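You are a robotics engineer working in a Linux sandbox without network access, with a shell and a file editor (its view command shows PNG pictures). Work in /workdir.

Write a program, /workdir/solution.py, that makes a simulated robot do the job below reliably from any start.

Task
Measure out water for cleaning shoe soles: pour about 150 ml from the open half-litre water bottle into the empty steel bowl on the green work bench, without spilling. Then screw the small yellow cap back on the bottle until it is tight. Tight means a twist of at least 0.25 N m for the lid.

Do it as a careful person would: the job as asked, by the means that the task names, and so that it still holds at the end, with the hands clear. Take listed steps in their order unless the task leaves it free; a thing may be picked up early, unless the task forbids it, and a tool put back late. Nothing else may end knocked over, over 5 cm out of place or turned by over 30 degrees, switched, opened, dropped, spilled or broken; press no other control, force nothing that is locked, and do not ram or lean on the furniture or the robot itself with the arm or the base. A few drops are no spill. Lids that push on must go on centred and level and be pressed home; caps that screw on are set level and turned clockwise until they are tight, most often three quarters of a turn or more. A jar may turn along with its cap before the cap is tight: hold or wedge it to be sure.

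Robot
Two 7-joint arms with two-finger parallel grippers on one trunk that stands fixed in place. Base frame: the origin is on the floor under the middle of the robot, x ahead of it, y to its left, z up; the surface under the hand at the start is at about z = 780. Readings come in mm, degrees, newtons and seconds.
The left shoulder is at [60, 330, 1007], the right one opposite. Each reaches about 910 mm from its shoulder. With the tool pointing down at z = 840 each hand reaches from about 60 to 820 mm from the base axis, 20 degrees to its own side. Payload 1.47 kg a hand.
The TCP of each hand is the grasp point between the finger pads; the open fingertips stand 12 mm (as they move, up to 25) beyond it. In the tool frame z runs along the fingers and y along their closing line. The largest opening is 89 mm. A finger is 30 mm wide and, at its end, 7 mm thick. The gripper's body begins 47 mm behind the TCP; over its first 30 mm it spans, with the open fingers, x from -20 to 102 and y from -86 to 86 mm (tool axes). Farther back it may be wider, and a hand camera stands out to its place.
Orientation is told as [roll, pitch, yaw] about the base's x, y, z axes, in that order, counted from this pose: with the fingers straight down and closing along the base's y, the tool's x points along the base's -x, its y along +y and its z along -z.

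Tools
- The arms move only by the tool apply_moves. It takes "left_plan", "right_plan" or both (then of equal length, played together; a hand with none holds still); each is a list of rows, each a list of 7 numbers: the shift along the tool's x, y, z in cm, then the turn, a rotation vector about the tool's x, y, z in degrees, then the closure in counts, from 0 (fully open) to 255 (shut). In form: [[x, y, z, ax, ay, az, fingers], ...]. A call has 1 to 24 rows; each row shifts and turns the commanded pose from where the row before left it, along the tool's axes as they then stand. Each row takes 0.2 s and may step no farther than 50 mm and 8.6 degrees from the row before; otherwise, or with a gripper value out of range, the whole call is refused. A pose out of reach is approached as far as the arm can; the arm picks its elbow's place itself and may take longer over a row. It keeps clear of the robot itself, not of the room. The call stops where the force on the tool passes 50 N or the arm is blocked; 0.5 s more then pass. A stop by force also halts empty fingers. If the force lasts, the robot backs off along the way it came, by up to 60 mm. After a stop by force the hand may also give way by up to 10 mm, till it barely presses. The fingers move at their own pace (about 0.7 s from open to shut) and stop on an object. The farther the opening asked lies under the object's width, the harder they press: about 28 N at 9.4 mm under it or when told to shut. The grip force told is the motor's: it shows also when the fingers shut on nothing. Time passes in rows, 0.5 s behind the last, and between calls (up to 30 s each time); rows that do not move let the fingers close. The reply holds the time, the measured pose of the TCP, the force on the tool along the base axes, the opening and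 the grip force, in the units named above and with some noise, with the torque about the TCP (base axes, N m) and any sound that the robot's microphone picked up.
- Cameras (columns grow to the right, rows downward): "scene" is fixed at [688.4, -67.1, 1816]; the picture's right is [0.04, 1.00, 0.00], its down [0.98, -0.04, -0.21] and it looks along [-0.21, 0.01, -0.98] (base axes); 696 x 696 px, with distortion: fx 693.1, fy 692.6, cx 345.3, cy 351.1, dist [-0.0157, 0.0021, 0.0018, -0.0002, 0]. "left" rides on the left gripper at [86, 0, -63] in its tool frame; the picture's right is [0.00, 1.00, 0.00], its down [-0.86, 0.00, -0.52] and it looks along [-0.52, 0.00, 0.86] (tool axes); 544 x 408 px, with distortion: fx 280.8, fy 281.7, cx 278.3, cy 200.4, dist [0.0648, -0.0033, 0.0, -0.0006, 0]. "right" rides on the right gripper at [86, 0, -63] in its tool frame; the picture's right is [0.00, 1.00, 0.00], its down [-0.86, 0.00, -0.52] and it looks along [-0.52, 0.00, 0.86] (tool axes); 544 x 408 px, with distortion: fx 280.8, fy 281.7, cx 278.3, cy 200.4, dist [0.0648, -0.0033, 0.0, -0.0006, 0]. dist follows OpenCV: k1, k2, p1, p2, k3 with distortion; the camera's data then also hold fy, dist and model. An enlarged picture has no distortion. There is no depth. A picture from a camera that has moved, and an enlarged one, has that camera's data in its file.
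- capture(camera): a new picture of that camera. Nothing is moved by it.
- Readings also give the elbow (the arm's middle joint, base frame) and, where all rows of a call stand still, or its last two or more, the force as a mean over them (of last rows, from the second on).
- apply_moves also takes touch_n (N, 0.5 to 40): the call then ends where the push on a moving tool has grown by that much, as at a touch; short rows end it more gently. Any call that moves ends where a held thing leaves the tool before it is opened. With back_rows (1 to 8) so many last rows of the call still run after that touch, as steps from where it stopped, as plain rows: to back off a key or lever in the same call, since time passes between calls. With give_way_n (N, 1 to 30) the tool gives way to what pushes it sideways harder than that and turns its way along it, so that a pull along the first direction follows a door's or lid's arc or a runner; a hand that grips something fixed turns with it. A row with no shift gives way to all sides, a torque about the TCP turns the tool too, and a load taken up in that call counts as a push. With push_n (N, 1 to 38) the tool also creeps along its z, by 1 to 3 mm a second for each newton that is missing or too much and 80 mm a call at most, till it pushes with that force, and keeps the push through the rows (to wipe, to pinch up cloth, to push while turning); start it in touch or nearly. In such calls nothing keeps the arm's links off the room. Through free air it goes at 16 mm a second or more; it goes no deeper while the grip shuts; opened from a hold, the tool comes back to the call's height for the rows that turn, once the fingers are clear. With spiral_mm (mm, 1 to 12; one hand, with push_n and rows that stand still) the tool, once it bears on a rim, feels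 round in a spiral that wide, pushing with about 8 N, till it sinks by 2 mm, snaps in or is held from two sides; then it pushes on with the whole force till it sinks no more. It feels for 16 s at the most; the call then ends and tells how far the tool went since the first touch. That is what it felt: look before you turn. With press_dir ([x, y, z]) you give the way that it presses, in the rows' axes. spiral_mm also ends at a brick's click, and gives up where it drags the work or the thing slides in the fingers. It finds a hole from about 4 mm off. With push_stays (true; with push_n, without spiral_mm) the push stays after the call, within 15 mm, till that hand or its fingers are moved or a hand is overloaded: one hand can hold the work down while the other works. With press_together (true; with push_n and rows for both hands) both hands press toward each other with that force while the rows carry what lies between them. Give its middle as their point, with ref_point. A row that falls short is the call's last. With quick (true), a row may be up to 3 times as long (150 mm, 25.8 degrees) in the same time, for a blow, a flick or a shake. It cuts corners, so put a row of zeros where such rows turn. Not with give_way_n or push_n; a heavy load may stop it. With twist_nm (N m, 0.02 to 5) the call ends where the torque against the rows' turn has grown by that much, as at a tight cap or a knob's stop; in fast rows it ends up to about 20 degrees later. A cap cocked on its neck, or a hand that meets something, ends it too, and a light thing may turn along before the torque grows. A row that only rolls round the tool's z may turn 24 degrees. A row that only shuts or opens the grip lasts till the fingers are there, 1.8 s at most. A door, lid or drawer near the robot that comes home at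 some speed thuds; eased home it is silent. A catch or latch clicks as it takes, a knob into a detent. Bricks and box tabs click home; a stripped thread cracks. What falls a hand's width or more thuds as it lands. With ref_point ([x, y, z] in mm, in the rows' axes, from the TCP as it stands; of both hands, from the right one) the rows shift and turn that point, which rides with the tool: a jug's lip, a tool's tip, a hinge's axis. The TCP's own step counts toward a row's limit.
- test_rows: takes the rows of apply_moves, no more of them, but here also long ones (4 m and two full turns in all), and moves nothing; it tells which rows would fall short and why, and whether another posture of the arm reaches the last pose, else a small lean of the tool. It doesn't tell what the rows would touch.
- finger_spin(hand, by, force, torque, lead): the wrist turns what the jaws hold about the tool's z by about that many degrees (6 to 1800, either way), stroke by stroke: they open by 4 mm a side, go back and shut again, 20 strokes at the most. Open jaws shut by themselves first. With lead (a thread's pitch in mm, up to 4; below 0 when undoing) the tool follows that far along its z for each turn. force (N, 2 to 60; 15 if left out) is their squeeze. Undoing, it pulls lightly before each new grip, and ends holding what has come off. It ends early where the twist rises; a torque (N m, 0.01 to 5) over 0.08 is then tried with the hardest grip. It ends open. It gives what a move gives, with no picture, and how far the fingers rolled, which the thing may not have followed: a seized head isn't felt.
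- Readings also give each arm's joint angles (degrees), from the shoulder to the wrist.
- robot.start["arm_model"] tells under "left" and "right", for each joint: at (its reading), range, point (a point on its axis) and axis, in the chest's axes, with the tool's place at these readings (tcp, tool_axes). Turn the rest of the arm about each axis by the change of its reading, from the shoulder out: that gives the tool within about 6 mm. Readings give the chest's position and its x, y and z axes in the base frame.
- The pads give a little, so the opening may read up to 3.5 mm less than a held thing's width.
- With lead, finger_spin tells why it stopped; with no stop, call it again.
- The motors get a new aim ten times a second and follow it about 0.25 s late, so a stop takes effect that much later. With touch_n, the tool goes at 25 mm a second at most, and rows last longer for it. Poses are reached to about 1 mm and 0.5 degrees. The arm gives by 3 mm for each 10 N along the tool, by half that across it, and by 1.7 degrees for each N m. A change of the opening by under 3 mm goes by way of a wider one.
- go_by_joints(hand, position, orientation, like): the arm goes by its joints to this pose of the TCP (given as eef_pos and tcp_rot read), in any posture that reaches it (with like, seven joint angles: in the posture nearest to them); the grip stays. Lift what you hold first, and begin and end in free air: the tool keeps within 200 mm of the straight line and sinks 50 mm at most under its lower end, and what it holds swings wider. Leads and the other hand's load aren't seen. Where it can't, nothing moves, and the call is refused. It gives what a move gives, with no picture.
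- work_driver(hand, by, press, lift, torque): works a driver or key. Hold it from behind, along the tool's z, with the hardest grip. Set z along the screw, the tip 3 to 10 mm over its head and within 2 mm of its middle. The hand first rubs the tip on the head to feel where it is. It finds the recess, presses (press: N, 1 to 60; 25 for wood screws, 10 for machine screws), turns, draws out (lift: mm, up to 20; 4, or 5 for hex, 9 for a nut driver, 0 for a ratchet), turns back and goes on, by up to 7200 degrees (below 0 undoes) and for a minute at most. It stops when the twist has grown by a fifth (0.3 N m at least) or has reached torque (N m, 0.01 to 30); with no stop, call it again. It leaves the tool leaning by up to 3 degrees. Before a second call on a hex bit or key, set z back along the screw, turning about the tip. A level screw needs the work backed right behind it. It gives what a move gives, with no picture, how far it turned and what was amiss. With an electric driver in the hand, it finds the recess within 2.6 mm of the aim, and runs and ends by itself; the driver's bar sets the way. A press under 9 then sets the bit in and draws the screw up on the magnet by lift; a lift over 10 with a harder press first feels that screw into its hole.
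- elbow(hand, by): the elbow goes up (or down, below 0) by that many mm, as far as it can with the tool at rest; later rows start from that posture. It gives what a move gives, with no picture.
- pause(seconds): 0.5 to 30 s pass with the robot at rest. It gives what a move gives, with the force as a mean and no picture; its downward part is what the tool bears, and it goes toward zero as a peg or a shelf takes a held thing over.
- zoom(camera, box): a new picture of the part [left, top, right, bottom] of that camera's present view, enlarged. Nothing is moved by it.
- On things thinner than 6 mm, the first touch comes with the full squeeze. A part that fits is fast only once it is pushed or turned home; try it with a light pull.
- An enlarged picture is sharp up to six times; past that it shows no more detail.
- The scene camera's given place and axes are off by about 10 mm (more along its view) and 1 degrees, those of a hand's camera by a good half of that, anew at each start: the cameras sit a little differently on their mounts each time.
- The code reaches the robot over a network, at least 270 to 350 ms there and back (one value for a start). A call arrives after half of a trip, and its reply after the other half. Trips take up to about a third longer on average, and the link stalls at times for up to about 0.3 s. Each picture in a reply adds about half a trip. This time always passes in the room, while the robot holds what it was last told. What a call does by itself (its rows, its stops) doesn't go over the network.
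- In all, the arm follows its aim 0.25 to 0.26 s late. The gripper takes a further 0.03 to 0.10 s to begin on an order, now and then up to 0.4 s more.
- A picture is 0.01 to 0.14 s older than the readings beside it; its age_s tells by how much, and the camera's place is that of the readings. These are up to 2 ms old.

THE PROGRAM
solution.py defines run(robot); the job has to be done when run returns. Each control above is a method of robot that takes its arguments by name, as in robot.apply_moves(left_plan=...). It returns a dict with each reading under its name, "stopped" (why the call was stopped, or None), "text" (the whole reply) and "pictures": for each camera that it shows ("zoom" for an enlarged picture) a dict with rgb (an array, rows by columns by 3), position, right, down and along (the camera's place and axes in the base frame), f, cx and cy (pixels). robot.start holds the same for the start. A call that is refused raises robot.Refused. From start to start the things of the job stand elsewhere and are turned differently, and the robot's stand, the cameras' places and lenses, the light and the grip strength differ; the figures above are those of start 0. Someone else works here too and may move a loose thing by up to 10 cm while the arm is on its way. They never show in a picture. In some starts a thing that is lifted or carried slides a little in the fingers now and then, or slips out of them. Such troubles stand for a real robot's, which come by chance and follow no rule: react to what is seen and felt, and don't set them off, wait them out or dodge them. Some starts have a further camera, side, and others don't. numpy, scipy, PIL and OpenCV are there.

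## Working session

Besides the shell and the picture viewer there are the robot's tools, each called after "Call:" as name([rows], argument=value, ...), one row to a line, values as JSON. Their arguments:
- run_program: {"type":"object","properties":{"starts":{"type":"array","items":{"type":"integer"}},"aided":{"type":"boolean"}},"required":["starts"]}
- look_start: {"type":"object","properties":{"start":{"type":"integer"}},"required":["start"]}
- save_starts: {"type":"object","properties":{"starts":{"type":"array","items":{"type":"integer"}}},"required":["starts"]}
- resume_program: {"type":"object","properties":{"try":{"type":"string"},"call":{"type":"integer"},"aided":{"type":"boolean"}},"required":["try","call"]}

Start 0 reads:
time_s: 0.0
left_eef_pos: [382.1, 86.4, 1187.8]
left_tcp_rot: [0.0, 0.0, 0.0]
left_wrist_force: [-0.2, -0.3, -0.2]
left_wrist_torque: [0.02, 0.01, -0.01]
left_opening: 88.7
left_finger_force: 0.1
left_joint angles: [35.5, -9.9, 1.4, 90.9, 0.2, 98.9, -143.1]
left_elbow: [59.0, 328.2, 1305.0]
right_eef_pos: [347.0, -181.1, 1129.2]
right_tcp_rot: [0.0, 0.0, 0.0]
right_wrist_force: [0.2, 0.1, -0.1]
right_wrist_torque: [-0.01, 0.03, 0.0]
right_opening: 88.7
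right_finger_force: 0.0
right_joint angles: [68.6, -33.6, -27.4, 116.3, -14.8, 94.1, -135.9]
right_elbow: [39.6, -452.7, 1277.3]
chest position: [0.1, -0.1, 1006.9]
chest axes: [[1.0, -0.0002, 0.0], [0.0002, 1.0, 0.0], [0.0, 0.0, 1.0]]
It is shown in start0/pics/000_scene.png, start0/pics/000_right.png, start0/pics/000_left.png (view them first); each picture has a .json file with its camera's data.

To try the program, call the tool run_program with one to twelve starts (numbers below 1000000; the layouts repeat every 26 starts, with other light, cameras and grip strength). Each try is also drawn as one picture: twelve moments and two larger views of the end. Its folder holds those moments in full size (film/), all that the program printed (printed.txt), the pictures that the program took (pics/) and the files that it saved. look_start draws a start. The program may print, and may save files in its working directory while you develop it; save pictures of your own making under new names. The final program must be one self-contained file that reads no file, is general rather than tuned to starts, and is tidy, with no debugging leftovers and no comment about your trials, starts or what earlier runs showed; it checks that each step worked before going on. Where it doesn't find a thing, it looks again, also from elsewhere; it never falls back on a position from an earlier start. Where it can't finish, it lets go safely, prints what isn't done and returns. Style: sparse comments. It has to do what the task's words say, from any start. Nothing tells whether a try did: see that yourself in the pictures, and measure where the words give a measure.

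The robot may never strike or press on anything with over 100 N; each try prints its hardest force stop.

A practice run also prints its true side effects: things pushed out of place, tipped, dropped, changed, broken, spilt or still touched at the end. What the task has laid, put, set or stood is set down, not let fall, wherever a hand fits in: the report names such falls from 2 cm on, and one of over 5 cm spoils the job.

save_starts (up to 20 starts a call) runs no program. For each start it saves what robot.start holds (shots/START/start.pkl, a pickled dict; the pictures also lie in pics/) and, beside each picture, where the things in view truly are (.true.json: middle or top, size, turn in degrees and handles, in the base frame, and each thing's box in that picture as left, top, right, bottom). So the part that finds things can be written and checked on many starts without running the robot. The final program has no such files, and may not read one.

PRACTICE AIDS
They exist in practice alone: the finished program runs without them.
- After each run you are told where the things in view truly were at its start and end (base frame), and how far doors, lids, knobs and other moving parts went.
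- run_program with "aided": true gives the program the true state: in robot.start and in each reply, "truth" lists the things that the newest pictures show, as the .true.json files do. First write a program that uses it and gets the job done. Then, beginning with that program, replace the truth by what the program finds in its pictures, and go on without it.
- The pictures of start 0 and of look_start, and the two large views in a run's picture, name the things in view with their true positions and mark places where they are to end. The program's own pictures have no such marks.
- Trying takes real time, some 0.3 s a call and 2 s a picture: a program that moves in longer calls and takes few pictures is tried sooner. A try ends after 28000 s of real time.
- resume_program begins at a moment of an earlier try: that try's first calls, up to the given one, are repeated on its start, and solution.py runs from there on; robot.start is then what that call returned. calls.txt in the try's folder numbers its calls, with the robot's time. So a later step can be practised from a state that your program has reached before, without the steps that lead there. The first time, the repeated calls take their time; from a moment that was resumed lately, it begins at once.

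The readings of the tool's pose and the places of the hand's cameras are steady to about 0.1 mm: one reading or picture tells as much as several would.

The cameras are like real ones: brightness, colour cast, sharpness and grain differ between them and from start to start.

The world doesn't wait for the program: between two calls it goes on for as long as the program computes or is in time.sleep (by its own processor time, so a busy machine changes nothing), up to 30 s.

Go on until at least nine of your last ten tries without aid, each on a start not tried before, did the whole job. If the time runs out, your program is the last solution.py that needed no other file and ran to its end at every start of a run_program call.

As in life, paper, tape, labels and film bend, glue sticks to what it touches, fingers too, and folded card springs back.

```bash
cd /workdir; ls -laR . | head -50; cat start0/pics/*.json; nproc; python3 -V; python3 -c "import cv2, numpy, scipy; print(cv2.__version__, numpy.__version__, scipy.__version__)"
```

```text
.:
total 16
drwxr-xr-x  4 agent agent 4096 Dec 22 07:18 .
drwxr-xr-x 22 root  root  4096 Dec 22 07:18 ..
drwxr-xr-x  2 agent agent 4096 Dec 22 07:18 pics
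drwxr-xr-x  3 agent agent 4096 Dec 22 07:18 start0

./pics:
total 8
drwxr-xr-x 2 agent agent 4096 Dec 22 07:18 .
drwxr-xr-x 4 agent agent 4096 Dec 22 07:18 ..

./start0:
total 12
drwxr-xr-x 3 agent agent 4096 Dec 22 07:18 .
drwxr-xr-x 4 agent agent 4096 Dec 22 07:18 ..
drwxr-xr-x 2 agent agent 4096 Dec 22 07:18 pics

./start0/pics:
total 1096
drwxr-xr-x 2 agent agent   4096 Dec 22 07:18 .
drwxr-xr-x 3 agent agent   4096 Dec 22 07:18 ..
-rw-r--r-- 1 agent agent    265 Jan  1  1970 000_left.json
-rw-r--r-- 1 agent agent 267075 Jan  1  1970 000_left.png
-rw-r--r-- 1 agent agent    267 Jan  1  1970 000_right.json
-rw-r--r-- 1 agent agent 260879 Jan  1  1970 000_right.png
-rw-r--r-- 1 agent agent    272 Jan  1  1970 000_scene.json
-rw-r--r-- 1 agent agent 568744 Jan  1  1970 000_scene.png
{"position": [295.7, 87.3, 1250.2], "right": [0.0007, 1.0, -0.0014], "down": [0.856, 0.0001, 0.517], "along": [0.517, -0.0016, -0.856], "f": 280.8, "cx": 278.3, "cy": 200.4, "fy": 281.7, "dist": [0.0648, -0.0033, 0.0, -0.0006, 0], "model": "radial", "age_s": 0.025}{"position": [261.4, -182.0, 1192.6], "right": [0.0006, 1.0, -0.001], "down": [0.856, -0.0001, 0.517], "along": [0.517, -0.0012, -0.856], "f": 280.8, "cx": 278.3, "cy": 200.4, "fy": 281.7, "dist": [0.0648, -0.0033, 0.0, -0.0006, 0], "model": "radial", "age_s": 0.029}{"position": [688.4, -67.1, 1816.0], "right": [0.04, 0.9992, 0.0], "down": [0.9768, -0.0391, -0.2104], "along": [-0.2102, 0.0084, -0.9776], "f": 693.1, "cx": 345.3, "cy": 351.1, "fy": 692.6, "dist": [-0.0157, 0.0021, 0.0018, -0.0002, 0], "model": "radial", "age_s": 0.075}2
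Python 3.13.15
4.12.0 2.3.5 1.16.1
```

View /workdir/start0/pics/000_scene.png

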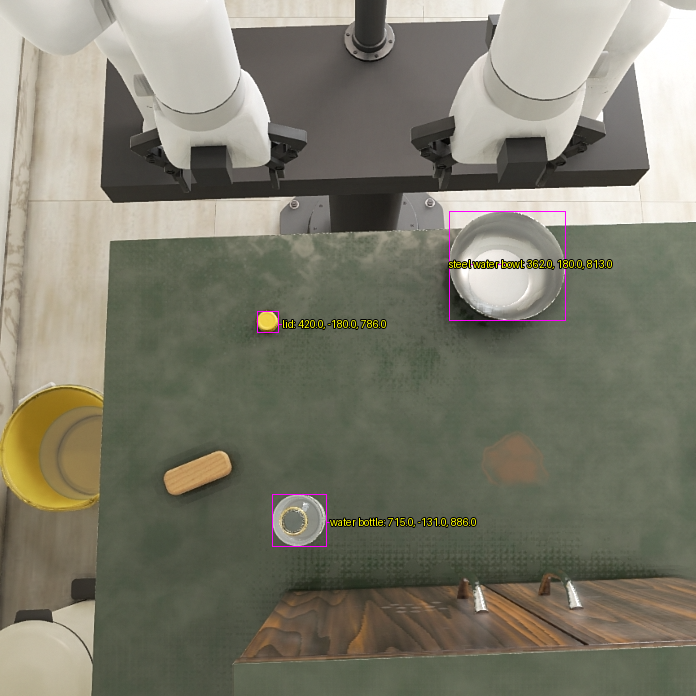

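View /workdir/start0/pics/000_right.png

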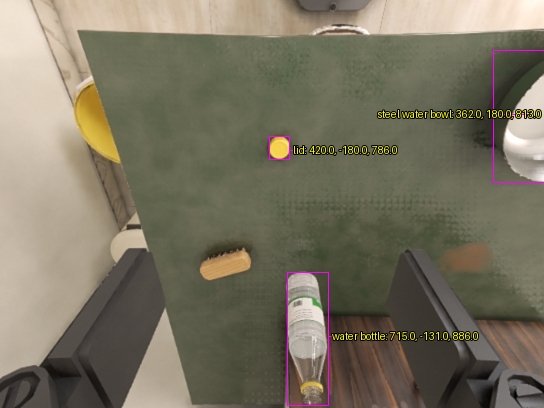

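View /workdir/start0/pics/000_left.png

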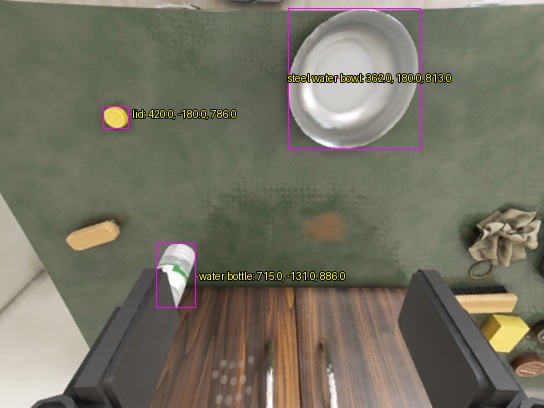

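Call:
save_starts(starts=[0,1,2,3,4,5,6,7,8,9,10,11,12,13,14,15,16,17,18,19])

```text
shots/0: start.pkl, pics/000_scene.true.json, pics/000_right.true.json, pics/000_left.true.json
shots/1: start.pkl, pics/000_scene.true.json, pics/000_right.true.json, pics/000_left.true.json, pics/000_side.true.json
shots/2: start.pkl, pics/000_scene.true.json, pics/000_right.true.json, pics/000_left.true.json
shots/3: start.pkl, pics/000_scene.true.json, pics/000_right.true.json, pics/000_left.true.json, pics/000_side.true.json
shots/4: start.pkl, pics/000_scene.true.json, pics/000_right.true.json, pics/000_left.true.json
shots/5: start.pkl, pics/000_scene.true.json, pics/000_right.true.json, pics/000_left.true.json, pics/000_side.true.json
shots/6: start.pkl, pics/000_scene.true.json, pics/000_right.true.json, pics/000_left.true.json, pics/000_side.true.json
shots/7: start.pkl, pics/000_scene.true.json, pics/000_right.true.json, pics/000_left.true.json, pics/000_side.true.json
shots/8: start.pkl, pics/000_scene.true.json, pics/000_right.true.json, pics/000_left.true.json, pics/000_side.true.json
shots/9: start.pkl, pics/000_scene.true.json, pics/000_right.true.json, pics/000_left.true.json, pics/000_side.true.json
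shots/10: start.pkl, pics/000_scene.true.json, pics/000_right.true.json, pics/000_left.true.json, pics/000_side.true.json
shots/11: start.pkl, pics/000_scene.true.json, pics/000_right.true.json, pics/000_left.true.json, pics/000_side.true.json
shots/12: start.pkl, pics/000_scene.true.json, pics/000_right.true.json, pics/000_left.true.json
shots/13: start.pkl, pics/000_scene.true.json, pics/000_right.true.json, pics/000_left.true.json, pics/000_side.true.json
shots/14: start.pkl, pics/000_scene.true.json, pics/000_right.true.json, pics/000_left.true.json, pics/000_side.true.json
shots/15: start.pkl, pics/000_scene.true.json, pics/000_right.true.json, pics/000_left.true.json
shots/16: start.pkl, pics/000_scene.true.json, pics/000_right.true.json, pics/000_left.true.json, pics/000_side.true.json
shots/17: start.pkl, pics/000_scene.true.json, pics/000_right.true.json, pics/000_left.true.json
shots/18: start.pkl, pics/000_scene.true.json, pics/000_right.true.json, pics/000_left.true.json
shots/19: start.pkl, pics/000_scene.true.json, pics/000_right.true.json, pics/000_left.true.json
```

Call:
save_starts(starts=[20,21,22,23,24,25,26,27,28,29,30,31,32,33,34,35,36,37,38,39])

```text
shots/20: start.pkl, pics/000_scene.true.json, pics/000_right.true.json, pics/000_left.true.json, pics/000_side.true.json
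shots/21: start.pkl, pics/000_scene.true.json, pics/000_right.true.json, pics/000_left.true.json
shots/22: start.pkl, pics/000_scene.true.json, pics/000_right.true.json, pics/000_left.true.json, pics/000_side.true.json
shots/23: start.pkl, pics/000_scene.true.json, pics/000_right.true.json, pics/000_left.true.json
shots/24: start.pkl, pics/000_scene.true.json, pics/000_right.true.json, pics/000_left.true.json
shots/25: start.pkl, pics/000_scene.true.json, pics/000_right.true.json, pics/000_left.true.json, pics/000_side.true.json
shots/26: start.pkl, pics/000_scene.true.json, pics/000_right.true.json, pics/000_left.true.json
shots/27: start.pkl, pics/000_scene.true.json, pics/000_right.true.json, pics/000_left.true.json, pics/000_side.true.json
shots/28: start.pkl, pics/000_scene.true.json, pics/000_right.true.json, pics/000_left.true.json
shots/29: start.pkl, pics/000_scene.true.json, pics/000_right.true.json, pics/000_left.true.json
shots/30: start.pkl, pics/000_scene.true.json, pics/000_right.true.json, pics/000_left.true.json
shots/31: start.pkl, pics/000_scene.true.json, pics/000_right.true.json, pics/000_left.true.json, pics/000_side.true.json
shots/32: start.pkl, pics/000_scene.true.json, pics/000_right.true.json, pics/000_left.true.json, pics/000_side.true.json
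shots/33: start.pkl, pics/000_scene.true.json, pics/000_right.true.json, pics/000_left.true.json, pics/000_side.true.json
shots/34: start.pkl, pics/000_scene.true.json, pics/000_right.true.json, pics/000_left.true.json, pics/000_side.true.json
shots/35: start.pkl, pics/000_scene.true.json, pics/000_right.true.json, pics/000_left.true.json, pics/000_side.true.json
shots/36: start.pkl, pics/000_scene.true.json, pics/000_right.true.json, pics/000_left.true.json, pics/000_side.true.json
shots/37: start.pkl, pics/000_scene.true.json, pics/000_right.true.json, pics/000_left.true.json, pics/000_side.true.json
shots/38: start.pkl, pics/000_scene.true.json, pics/000_right.true.json, pics/000_left.true.json
shots/39: start.pkl, pics/000_scene.true.json, pics/000_right.true.json, pics/000_left.true.json, pics/000_side.true.json
```

```bash
cd /workdir; cat shots/0/pics/000_scene.true.json; echo; ls shots/1/pics; python3 -c "
import pickle
s=pickle.load(open('shots/1/start.pkl','rb'))
for k,v in s.items():
    if k=='pictures':
        for c,p in v.items(): print(c,{a:(b.shape if hasattr(b,'shape') and a=='rgb' else b) for a,b in p.items()})
    else: print(k,repr(v))
"
```

```text
{"time_s": 0.0, "things": [{"name": "water bottle", "centre": [715.0, -131.0, 886.0], "size": [64.0, 64.0, 213.0], "yaw": 179.0, "tilt": 0, "foot_top_z": [780.0, 993.0], "box": [272, 494, 326, 546]}, {"name": "steel water bowl", "centre": [362.0, 180.0, 813.0], "size": [170.0, 166.0, 66.0], "yaw": 24.0, "tilt": 0, "foot_top_z": [780.0, 846.0], "box": [449, 211, 565, 320]}, {"name": "lid", "centre": [420.0, -180.0, 786.0], "size": [32.0, 32.0, 13.0], "yaw": -90.0, "tilt": 0, "foot_top_z": [780.0, 793.0], "box": [257, 311, 278, 332]}]}
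000_left.json
000_left.png
000_left.true.json
000_right.json
000_right.png
000_right.true.json
000_scene.json
000_scene.png
000_scene.true.json
000_side.json
000_side.png
000_side.true.json
stopped None
text 'time_s: 0.0\nleft_eef_pos: [350.1, 175.7, 1148.4]\nleft_tcp_rot: [0.0, 0.0, 0.0]\nleft_wrist_force: [-0.2, 0.4, 1.2]\nleft_wrist_torque: [0.03, 0.02, -0.03]\nleft_opening: 88.7\nleft_finger_force: 0.0\nleft_joint angles: [74.4, -32.9, -30.3, 111.5, -16.0, 97.4, -133.9]\nleft_elbow: [52.6, 452.4, 1279.3]\nright_eef_pos: [355.3, -164.8, 1153.3]\nright_tcp_rot: [0.0, 0.0, 0.0]\nright_wrist_force: [-0.4, -0.3, -0.4]\nright_wrist_torque: [-0.03, 0.02, -0.03]\nright_opening: 88.5\nright_finger_force: 0.0\nright_joint angles: [66.9, -28.2, -25.9, 109.4, -12.0, 96.2, -137.6]\nright_elbow: [42.1, -428.1, 1285.0]\nchest position: [-0.1, 0.0, 1006.9]\nchest axes: [[1.0, -0.0002, 0.0], [0.0002, 1.0, 0.0], [0.0, 0.0, 1.0]]\nhead pan, tilt: [11.9, 40.5]'
time_s 0.0
left_eef_pos [350.1, 175.7, 1148.4]
left_tcp_rot [0.0, 0.0, 0.0]
left_wrist_force [-0.2, 0.4, 1.2]
left_wrist_torque [0.03, 0.02, -0.03]
left_opening 88.7
left_finger_force 0.0
left_joint angles [74.4, -32.9, -30.3, 111.5, -16.0, 97.4, -133.9]
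left_elbow [52.6, 452.4, 1279.3]
right_eef_pos [355.3, -164.8, 1153.3]
right_tcp_rot [0.0, 0.0, 0.0]
right_wrist_force [-0.4, -0.3, -0.4]
right_wrist_torque [-0.03, 0.02, -0.03]
right_opening 88.5
right_finger_force 0.0
right_joint angles [66.9, -28.2, -25.9, 109.4, -12.0, 96.2, -137.6]
right_elbow [42.1, -428.1, 1285.0]
chest position [-0.1, 0.0, 1006.9]
chest axes [[1.0, -0.0002, 0.0], [0.0002, 1.0, 0.0], [0.0, 0.0, 1.0]]
head pan, tilt [11.9, 40.5]
scene {'position': array([  -7.9,   19.8, 1505.8]), 'right': array([ 0.2059, -0.9786,  0.    ]), 'down': array([-0.6359, -0.1338, -0.7601]), 'along': array([ 0.7438,  0.1565, -0.6498]), 'f': 275.1, 'cx': 345.3, 'cy': 351.1, 'fy': 274.9, 'dist': array([-0.0157,  0.0021,  0.0018, -0.0002,  0.    ]), 'model': 'radial', 'age_s': 0.119, 'rgb': (696, 696, 3)}
right {'position': array([ 268.3, -165.2, 1216.4]), 'right': array([3.0e-04, 1.0e+00, 1.3e-03]), 'down': array([ 0.8563, -0.001 ,  0.5164]), 'along': array([ 0.5164,  0.0009, -0.8563]), 'f': 280.8, 'cx': 278.3, 'cy': 200.4, 'fy': 281.7, 'dist': array([ 0.0648, -0.0033,  0.    , -0.0006,  0.    ]), 'model': 'radial', 'age_s': 0.137, 'rgb': (408, 544, 3)}
left {'position': array([ 264.5,  175.8, 1211.4]), 'right': array([4.0e-04, 1.0e+00, 1.1e-03]), 'down': array([ 0.8564, -0.0009,  0.5164]), 'along': array([ 5.164e-01,  7.000e-04, -8.564e-01]), 'f': 280.8, 'cx': 278.3, 'cy': 200.4, 'fy': 281.7, 'dist': array([ 0.0648, -0.0033,  0.    , -0.0006,  0.    ]), 'model': 'radial', 'age_s': 0.131, 'rgb': (408, 544, 3)}
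side {'position': array([ 764.1,   28.5, 2229.3]), 'right': array([-2.000e-04, -9.999e-01,  1.120e-02]), 'down': array([-9.991e-01,  7.000e-04,  4.170e-02]), 'along': array([-0.0417, -0.0112, -0.9991]), 'f': 613.2, 'cx': 306.2, 'cy': 223.9, 'fy': 613.3, 'dist': array([ 0.067 ,  0.0022,  0.0003, -0.0022,  0.    ]), 'model': 'radial', 'age_s': 0.142, 'rgb': (456, 608, 3)}
arm_model {'left': {'at': [74.39, -32.86, -30.33, 111.5, -16.04, 97.35, -133.9], 'range': [[-175.0, 175.0], [-116.0, 118.0], [-175.0, 175.0], [-3.0, 181.0], [-175.0, 175.0], [-95.0, 178.0], [-175.0, 175.0]], 'point': [[60.0, 330.0, 0.0], [60.0, 330.0, 0.0], [17.2, 483.1, 246.1], [53.0, 453.6, 270.7], [297.3, 230.5, 388.4], [297.3, 230.5, 388.4], [350.0, 175.7, 291.4]], 'axis': [[0.0, 0.0, -1.0], [0.9631, 0.2691, 0.0], [0.146, -0.5226, -0.84], [0.7171, 0.6408, -0.274], [-0.6876, 0.7148, -0.1279], [0.7207, 0.6933, 0.0], [0.0001, 0.0, 1.0]], 'slides': [False, False, False, False, False, False, False], 'tcp': [350.0, 175.7, 141.6], 'tool_axes': [[-1.0, 0.0003, 0.0001], [0.0003, 1.0, 0.0], [-0.0001, 0.0, -1.0]]}, 'right': {'at': [66.87, -28.22, -25.87, 109.4, -11.98, 96.24, -137.58], 'range': [[-175.0, 175.0], [-116.0, 118.0], [-175.0, 175.0], [-3.0, 181.0], [-175.0, 175.0], [-95.0, 178.0], [-175.0, 175.0]], 'point': [[60.0, -330.0, 0.0], [60.0, -330.0, 0.0], [5.6, -457.4, 258.2], [43.0, -428.1, 280.5], [299.1, -216.0, 393.1], [299.1, -216.0, 393.1], [355.2, -164.7, 296.1]], 'axis': [[0.0, 0.0, 1.0], [-0.9196, 0.3929, 0.0], [-0.1858, -0.4349, 0.8811], [-0.6764, 0.7071, 0.2064], [0.734, 0.6704, 0.1087], [-0.6744, 0.7383, 0.0], [0.0, 0.0, -1.0]], 'slides': [False, False, False, False, False, False, False], 'tcp': [355.2, -164.7, 146.3], 'tool_axes': [[-1.0, 0.0001, 0.0], [0.0001, 1.0, 0.0], [0.0, 0.0, -1.0]]}}
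```

```bash
cd /workdir; cat > /tmp/tab.py <<'E'
import pickle,json,glob,numpy as np
for i in range(40):
    s=pickle.load(open(f'shots/{i}/start.pkl','rb'))
    T={}
    for f in glob.glob(f'shots/{i}/pics/*.true.json'):
        for t in json.load(open(f))['things']: T[t['name']]=t
    p=s['pictures']['scene']
    print(i,' | '.join(f"{k[:9]} {v['centre']} {v['size']} {v['foot_top_z'][0]}" for k,v in sorted(T.items())))
    print('     scene',p['position'],p['along'],p['f'],p['rgb'].shape,'side' in s['pictures'] and (s['pictures']['side']['position'],s['pictures']['side']['f']), s['left_eef_pos'],s['right_eef_pos'],s['chest position'], s['left_tcp_rot'])
E
python3 /tmp/tab.py
```

```text
0 lid [420.0, -180.0, 786.0] [32.0, 32.0, 13.0] 780.0 | steel wat [362.0, 180.0, 813.0] [170.0, 166.0, 66.0] 780.0 | water bot [715.0, -131.0, 886.0] [64.0, 64.0, 213.0] 780.0
     scene [ 688.4  -67.1 1816. ] [-0.2102  0.0084 -0.9776] 693.1 (696, 696, 3) False [382.1, 86.4, 1187.8] [347.0, -181.1, 1129.2] [0.1, -0.1, 1006.9] [0.0, 0.0, 0.0]
1 steel wat [882.0, 200.0, 813.0] [170.0, 166.0, 66.0] 780.0 | water bot [747.0, -64.0, 886.0] [64.0, 64.0, 213.0] 780.0
     scene [  -7.9   19.8 1505.8] [ 0.7438  0.1565 -0.6498] 275.1 (696, 696, 3) (array([ 764.1,   28.5, 2229.3]), 613.2) [350.1, 175.7, 1148.4] [355.3, -164.8, 1153.3] [-0.1, 0.0, 1006.9] [0.0, 0.0, 0.0]
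2 steel wat [893.0, 307.0, 813.0] [170.0, 166.0, 66.0] 780.0 | water bot [846.0, 141.0, 886.0] [64.0, 64.0, 213.0] 780.0
     scene [ 892.3  185.7 1818.9] [-0.2841 -0.1145 -0.9519] 611.0 (696, 696, 3) False [330.8, 209.5, 1147.4] [380.0, -94.6, 1173.6] [0.0, -0.1, 1007.1] [0.0, 0.0, 0.0]
3 steel wat [772.0, 251.0, 813.0] [170.0, 166.0, 66.0] 780.0 | water bot [672.0, 14.0, 886.0] [64.0, 64.0, 213.0] 780.0
     scene [1053.8  767.2 1237.9] [-0.5394 -0.7875 -0.2981] 845.9 (696, 696, 3) (array([ 999.4,  393. , 1709.2]), 444.6) [345.3, 184.9, 1149.7] [352.4, -170.9, 1221.4] [-0.2, 0.1, 1007.1] [0.1, 0.1, 0.0]
4 steel wat [605.0, 208.0, 813.0] [170.0, 166.0, 66.0] 780.0 | water bot [823.0, 54.0, 886.0] [64.0, 64.0, 213.0] 780.0
     scene [ 811.9  -19.  1755.2] [-0.3071  0.0664 -0.9494] 691.6 (696, 696, 3) False [364.2, 144.2, 1173.9] [378.0, -102.6, 1174.1] [0.1, 0.0, 1007.0] [0.0, 0.0, 0.0]
5 steel wat [790.0, 297.0, 813.0] [170.0, 166.0, 66.0] 780.0 | water bot [901.0, 124.0, 886.0] [64.0, 64.0, 213.0] 780.0
     scene [  -5.    17.1 1510.6] [ 0.7794  0.1371 -0.6113] 332.4 (696, 696, 3) (array([ 893.6,  125.1, 1819.6]), 462.8) [339.6, 195.3, 1152.3] [376.4, -108.3, 1149.1] [-0.1, -0.0, 1007.0] [0.0, 0.0, 0.0]
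6 steel wat [643.0, 136.0, 813.0] [170.0, 166.0, 66.0] 780.0 | water bot [626.0, -310.0, 886.0] [64.0, 64.0, 213.0] 780.0
     scene [ -21.4  -16.7 1485. ] [ 0.5792 -0.1196 -0.8064] 335.4 (696, 696, 3) (array([ 613. , -335.3, 1754.2]), 424.0) [388.3, 49.6, 1184.7] [354.5, -297.9, 1145.9] [0.0, -0.1, 1006.9] [0.0, 0.0, 0.0]
7 steel wat [735.0, 160.0, 813.0] [170.0, 166.0, 66.0] 780.0 | water bot [818.0, -110.0, 886.0] [64.0, 64.0, 213.0] 780.0
     scene [  -2.6    6.3 1513.3] [ 0.8061  0.0503 -0.5896] 310.3 (696, 696, 3) (array([ 822.1, -157.5, 1753.7]), 439.7) [378.7, 100.2, 1184.0] [356.6, -162.3, 1163.9] [0.0, -0.1, 1007.0] [0.0, 0.0, 0.0]
8 steel wat [707.0, 271.0, 813.0] [170.0, 166.0, 66.0] 780.0 | water bot [701.0, -60.0, 886.0] [64.0, 64.0, 213.0] 780.0
     scene [ -17.7    9.3 1488.1] [ 0.6163  0.068  -0.7846] 302.5 (696, 696, 3) (array([ 772.1,  -80.8, 1817.2]), 496.6) [362.7, 147.2, 1230.1] [343.0, -188.8, 1155.0] [0.1, -0.0, 1007.0] [0.0, 0.0, 0.0]
9 steel wat [743.0, 485.0, 813.0] [170.0, 166.0, 66.0] 780.0 | water bot [858.0, 50.0, 886.0] [64.0, 64.0, 213.0] 780.0
     scene [  -8.7   31.5 1510.7] [ 0.751   0.2532 -0.6099] 292.7 (696, 696, 3) (array([ 805.5,   84.3, 1879.9]), 498.3) [333.6, 205.1, 1184.7] [378.6, -100.0, 1191.4] [-0.1, -0.1, 1007.0] [0.1, -0.1, 0.1]
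10 steel wat [689.0, 498.0, 813.0] [170.0, 166.0, 66.0] 780.0 | water bot [786.0, 237.0, 886.0] [64.0, 64.0, 213.0] 780.0
     scene [  -9.1   21.3 1504. ] [ 0.7296  0.1668 -0.6633] 316.0 (696, 696, 3) (array([ 704.9,  205.8, 1903.5]), 580.5) [282.6, 271.4, 1222.0] [389.5, -38.8, 1204.0] [0.0, 0.1, 1006.9] [0.0, 0.0, 0.0]
11 steel wat [726.0, 232.0, 813.0] [170.0, 166.0, 66.0] 780.0 | water bot [809.0, -50.0, 886.0] [64.0, 64.0, 213.0] 780.0
     scene [-6.2000e+00  1.5000e+00  1.5051e+03] [ 0.7565  0.0113 -0.6539] 285.9 (696, 696, 3) (array([ 794.4,  -57.4, 1811.2]), 510.1) [376.4, 107.3, 1159.0] [347.0, -181.3, 1166.4] [0.1, -0.1, 1006.9] [0.1, 0.0, 0.0]
12 steel wat [711.0, 262.0, 813.0] [170.0, 166.0, 66.0] 780.0 | water bot [749.0, -129.0, 886.0] [64.0, 64.0, 213.0] 780.0
     scene [ 771.6 -100.8 2156.6] [-0.1454  0.1441 -0.9788] 912.9 (696, 696, 3) False [361.1, 152.0, 1231.7] [349.9, -175.8, 1222.1] [-0.1, -0.0, 1006.9] [0.0, 0.0, 0.0]
13 steel wat [736.0, 297.0, 813.0] [170.0, 166.0, 66.0] 780.0 | water bot [631.0, -111.0, 886.0] [64.0, 64.0, 213.0] 780.0
     scene [ 990.7  804.  1169.7] [-0.4808 -0.8446 -0.2356] 831.7 (696, 696, 3) (array([1001.6,  878. , 1802.4]), 613.2) [373.8, 117.1, 1174.0] [354.6, -166.2, 1175.5] [0.0, -0.2, 1007.0] [0.0, 0.0, 0.0]
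14 steel wat [706.0, 151.0, 813.0] [170.0, 166.0, 66.0] 780.0 | water bot [693.0, -99.0, 886.0] [64.0, 64.0, 213.0] 780.0
     scene [ -17.3    9.6 1488.5] [ 0.6208  0.0699 -0.7809] 292.4 (696, 696, 3) (array([ 647.6,  -42.4, 1806.3]), 527.1) [364.2, 144.1, 1162.8] [347.0, -181.4, 1198.5] [-0.1, 0.2, 1006.9] [0.0, 0.0, 0.0]
15 steel wat [718.0, 250.0, 813.0] [170.0, 166.0, 66.0] 780.0 | water bot [694.0, -12.0, 886.0] [64.0, 64.0, 213.0] 780.0
     scene [ 425.4 1168.3 1393.6] [ 0.1732 -0.9218 -0.3467] 912.9 (696, 696, 3) False [342.7, 189.3, 1177.1] [364.0, -144.2, 1217.2] [0.1, -0.0, 1007.2] [0.0, 0.0, 0.0]
16 steel wat [834.0, 335.0, 813.0] [170.0, 166.0, 66.0] 780.0 | water bot [694.0, 107.0, 886.0] [64.0, 64.0, 213.0] 780.0
     scene [-3.2000e+00  3.0000e-01  1.5112e+03] [ 0.7959  0.0025 -0.6055] 350.0 (696, 696, 3) (array([ 680.4,  141.1, 1852.6]), 384.3) [325.6, 217.7, 1213.0] [369.8, -129.0, 1130.8] [-0.0, -0.0, 1006.8] [0.0, 0.1, 0.0]
17 steel wat [926.0, 388.0, 813.0] [170.0, 166.0, 66.0] 780.0 | water bot [781.0, 141.0, 886.0] [64.0, 64.0, 213.0] 780.0
     scene [ 816.   152.5 1868. ] [-0.1977 -0.0095 -0.9802] 628.2 (696, 696, 3) False [327.0, 215.2, 1170.4] [383.0, -81.4, 1201.7] [-0.1, -0.0, 1006.9] [0.0, 0.0, 0.0]
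18 steel wat [747.0, 332.0, 813.0] [170.0, 166.0, 66.0] 780.0 | water bot [852.0, -118.0, 886.0] [64.0, 64.0, 213.0] 780.0
     scene [ 885.   -63.7 1821.9] [-0.3051  0.131  -0.9433] 607.7 (696, 696, 3) False [364.2, 143.9, 1204.3] [343.4, -188.1, 1135.8] [0.0, -0.1, 1006.9] [0.0, 0.0, 0.0]
19 lid [420.0, -280.0, 786.0] [32.0, 32.0, 13.0] 780.0 | steel wat [496.0, 241.0, 813.0] [170.0, 166.0, 66.0] 780.0 | water bot [701.0, -175.0, 886.0] [64.0, 64.0, 213.0] 780.0
     scene [ 692.9 -129.6 1802.9] [-0.278   0.1404 -0.9503] 638.0 (696, 696, 3) False [383.2, 81.3, 1128.4] [305.4, -245.4, 1174.7] [0.0, -0.1, 1006.9] [0.0, 0.0, 0.0]
20 steel wat [738.0, 362.0, 813.0] [170.0, 166.0, 66.0] 780.0 | water bot [903.0, 99.0, 886.0] [64.0, 64.0, 213.0] 780.0
     scene [  -3.2   29.9 1523.2] [ 0.8245  0.2501 -0.5075] 302.0 (696, 696, 3) (array([ 833.1,  125.7, 2183.5]), 613.2) [350.5, 175.2, 1160.3] [383.3, -80.1, 1191.8] [-0.0, 0.0, 1007.0] [0.0, 0.0, 0.0]
21 steel wat [860.0, 47.0, 813.0] [170.0, 166.0, 66.0] 780.0 | water bot [626.0, -232.0, 886.0] [64.0, 64.0, 213.0] 780.0
     scene [ 645.2 -304.6 1806.3] [-0.0495  0.282  -0.9581] 671.9 (696, 696, 3) False [319.2, 27.1, 1176.7] [319.0, -227.3, 1168.2] [-0.2, -0.1, 1007.0] [0.0, 0.0, 0.0]
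22 steel wat [683.0, 186.0, 813.0] [170.0, 166.0, 66.0] 780.0 | water bot [724.0, -216.0, 886.0] [64.0, 64.0, 213.0] 780.0
     scene [ 711.  -702.3 1329.2] [-0.2638  0.8616 -0.4337] 793.3 (696, 696, 3) (array([ 757.6,  614.3, 1503.6]), 462.2) [376.0, 109.5, 1151.5] [336.8, -199.3, 1141.8] [-0.1, -0.1, 1007.1] [0.1, 0.0, 0.0]
23 steel wat [787.0, 196.0, 813.0] [170.0, 166.0, 66.0] 780.0 | water bot [561.0, 10.0, 886.0] [64.0, 64.0, 213.0] 780.0
     scene [ 557.1  -35.3 1809. ] [ 0.058   0.0209 -0.9981] 642.6 (696, 696, 3) False [369.1, 130.5, 1229.0] [373.1, -119.3, 1220.9] [-0.2, -0.0, 1007.0] [0.0, 0.0, 0.0]
24 steel wat [735.0, 197.0, 813.0] [170.0, 166.0, 66.0] 780.0 | water bot [743.0, -131.0, 886.0] [64.0, 64.0, 213.0] 780.0
     scene [ 771.9 -171.1 1787. ] [-0.2829  0.2079 -0.9364] 640.9 (696, 696, 3) False [314.2, 62.8, 1233.7] [333.5, -205.1, 1176.2] [-0.1, 0.0, 1006.9] [0.0, 0.0, 0.0]
25 steel wat [761.0, 386.0, 813.0] [170.0, 166.0, 66.0] 780.0 | water bot [763.0, 74.0, 886.0] [64.0, 64.0, 213.0] 780.0
     scene [-1.0000e+00  2.3000e+00  1.5167e+03] [ 0.8273  0.0189 -0.5615] 329.8 (696, 696, 3) (array([ 686.5,  115.3, 2209.5]), 613.2) [355.0, 165.2, 1167.3] [368.4, -133.4, 1163.1] [-0.1, 0.1, 1007.0] [0.0, 0.0, 0.0]
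26 lid [420.0, -180.0, 786.0] [32.0, 32.0, 13.0] 780.0 | steel wat [362.0, 180.0, 813.0] [170.0, 166.0, 66.0] 780.0 | water bot [715.0, -131.0, 886.0] [64.0, 64.0, 213.0] 780.0
     scene [ 666.2  -77.  2183.4] [-0.2189  0.0466 -0.9746] 848.4 (696, 696, 3) False [377.8, 102.7, 1157.7] [343.3, -188.3, 1142.4] [-0.1, -0.1, 1007.0] [0.0, 0.0, 0.0]
27 steel wat [882.0, 200.0, 813.0] [170.0, 166.0, 66.0] 780.0 | water bot [747.0, -64.0, 886.0] [64.0, 64.0, 213.0] 780.0
     scene [  -3.    12.6 1513.9] [ 0.8047  0.1022 -0.5848] 284.1 (696, 696, 3) (array([7.5140e+02, 1.4000e+00, 2.2588e+03]), 613.2) [352.7, 169.8, 1200.0] [353.9, -167.7, 1225.7] [0.0, -0.2, 1007.0] [0.0, 0.0, 0.0]
28 steel wat [893.0, 307.0, 813.0] [170.0, 166.0, 66.0] 780.0 | water bot [846.0, 141.0, 886.0] [64.0, 64.0, 213.0] 780.0
     scene [ 916.2  118.7 1848.7] [-0.3029 -0.0113 -0.953 ] 651.0 (696, 696, 3) False [336.4, 200.7, 1160.8] [371.9, -122.8, 1199.7] [0.0, -0.1, 1007.0] [0.0, 0.0, 0.0]
29 steel wat [772.0, 251.0, 813.0] [170.0, 166.0, 66.0] 780.0 | water bot [672.0, 14.0, 886.0] [64.0, 64.0, 213.0] 780.0
     scene [ 678.9   -4.7 1799.6] [-0.0765  0.0938 -0.9926] 717.7 (696, 696, 3) False [361.2, 151.2, 1164.9] [371.7, -122.8, 1151.9] [-0.2, 0.2, 1007.1] [0.0, 0.0, 0.0]
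30 steel wat [605.0, 208.0, 813.0] [170.0, 166.0, 66.0] 780.0 | water bot [823.0, 54.0, 886.0] [64.0, 64.0, 213.0] 780.0
     scene [ 749.    28.5 1771.7] [-0.2394  0.0195 -0.9707] 665.3 (696, 696, 3) False [354.4, 166.3, 1205.8] [377.7, -103.7, 1154.5] [0.2, -0.0, 1007.0] [0.0, 0.0, 0.0]
31 steel wat [790.0, 297.0, 813.0] [170.0, 166.0, 66.0] 780.0 | water bot [901.0, 124.0, 886.0] [64.0, 64.0, 213.0] 780.0
     scene [  -2.     3.  1514.3] [ 0.8139  0.0249 -0.5804] 352.3 (696, 696, 3) (array([ 968.8,  112.2, 1795.2]), 436.3) [344.6, 185.6, 1132.4] [381.5, -89.1, 1220.7] [-0.1, -0.1, 1007.0] [0.0, 0.0, 0.0]
32 steel wat [643.0, 136.0, 813.0] [170.0, 166.0, 66.0] 780.0 | water bot [626.0, -310.0, 886.0] [64.0, 64.0, 213.0] 780.0
     scene [ -18.2  -10.7 1487.6] [ 0.6114 -0.0783 -0.7874] 361.4 (696, 696, 3) (array([ 569.2, -313.6, 2132.4]), 613.2) [461.7, 25.7, 1233.6] [286.2, -267.5, 1176.9] [0.1, -0.2, 1007.0] [0.0, 0.0, 0.0]
33 steel wat [735.0, 160.0, 813.0] [170.0, 166.0, 66.0] 780.0 | water bot [818.0, -110.0, 886.0] [64.0, 64.0, 213.0] 780.0
     scene [ 8.0000e-01 -1.0300e+01  1.5231e+03] [ 0.8571 -0.0861 -0.508 ] 279.4 (696, 696, 3) (array([ 856.1, -104.1, 1793.8]), 445.2) [364.3, 143.1, 1203.9] [326.2, -216.4, 1160.7] [-0.1, -0.0, 1007.2] [0.0, 0.0, 0.0]
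34 steel wat [707.0, 271.0, 813.0] [170.0, 166.0, 66.0] 780.0 | water bot [701.0, -60.0, 886.0] [64.0, 64.0, 213.0] 780.0
     scene [ -17.2    6.2 1488.4] [ 0.6213  0.0452 -0.7822] 274.7 (696, 696, 3) (array([ 737.9,    6.1, 1805.9]), 613.2) [373.2, 118.4, 1221.3] [365.6, -139.6, 1170.7] [-0.1, 0.1, 1006.9] [0.0, 0.0, 0.0]
35 steel wat [743.0, 485.0, 813.0] [170.0, 166.0, 66.0] 780.0 | water bot [858.0, 50.0, 886.0] [64.0, 64.0, 213.0] 780.0
     scene [ -16.8    2.6 1488.8] [ 0.6259  0.0188 -0.7797] 280.3 (696, 696, 3) (array([ 849.1,   32.2, 1863.9]), 475.9) [356.5, 161.3, 1227.1] [371.1, -124.9, 1175.6] [-0.1, -0.1, 1007.0] [0.0, 0.0, 0.0]
36 steel wat [689.0, 498.0, 813.0] [170.0, 166.0, 66.0] 780.0 | water bot [786.0, 237.0, 886.0] [64.0, 64.0, 213.0] 780.0
     scene [ 681.9 -629.4 1319.3] [-0.1758  0.8915 -0.4175] 751.2 (696, 696, 3) (array([ 246.9, -620. , 1893.5]), 613.2) [372.8, 274.8, 1225.0] [318.4, -35.3, 1138.0] [0.1, -0.1, 1006.9] [0.0, 0.0, 0.0]
37 steel wat [726.0, 232.0, 813.0] [170.0, 166.0, 66.0] 780.0 | water bot [809.0, -50.0, 886.0] [64.0, 64.0, 213.0] 780.0
     scene [  -4.6   -1.9 1508.4] [ 0.7773 -0.0153 -0.629 ] 296.7 (696, 696, 3) (array([ 800.4,  -30.8, 1812.7]), 442.5) [352.1, 171.5, 1227.4] [356.3, -162.1, 1176.3] [0.1, -0.0, 1007.1] [0.0, 0.0, 0.0]
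38 lid [470.0, -130.0, 786.0] [32.0, 32.0, 13.0] 780.0 | steel wat [711.0, 262.0, 813.0] [170.0, 166.0, 66.0] 780.0 | water bot [749.0, -129.0, 886.0] [64.0, 64.0, 213.0] 780.0
     scene [ 763.8  -89.6 2152.9] [-0.1593  0.0968 -0.9825] 912.9 (696, 696, 3) False [365.5, 140.9, 1171.4] [330.7, -209.6, 1131.6] [-0.2, -0.1, 1007.0] [0.0, 0.0, 0.0]
39 steel wat [736.0, 297.0, 813.0] [170.0, 166.0, 66.0] 780.0 | water bot [631.0, -111.0, 886.0] [64.0, 64.0, 213.0] 780.0
     scene [ 191.2 1183.7 1352.1] [ 0.3318 -0.8951 -0.2978] 912.9 (696, 696, 3) (array([ 549.8, -101.9, 1862.3]), 475.2) [370.8, 125.9, 1200.0] [330.3, -210.2, 1165.0] [0.0, 0.1, 1006.9] [0.0, 0.0, 0.0]
```

```bash
cd /workdir; mkdir -p view; cat > /tmp/mont.py <<'E'
from PIL import Image, ImageDraw
import os
for k,(a,b) in enumerate([(0,9),(9,18),(18,27)]):
    M=Image.new('RGB',(3*560,3*560))
    for j,i in enumerate(range(a,b)):
        im=Image.open(f'shots/{i}/pics/000_scene.png').convert('RGB').resize((560,560))
        ImageDraw.Draw(im).text((5,5),str(i),fill='red',font_size=30)
        M.paste(im,((j%3)*560,(j//3)*560))
    M.save(f'view/m{k}.jpg',quality=88)
E
python3 /tmp/mont.py
```

```text
(no output)
```

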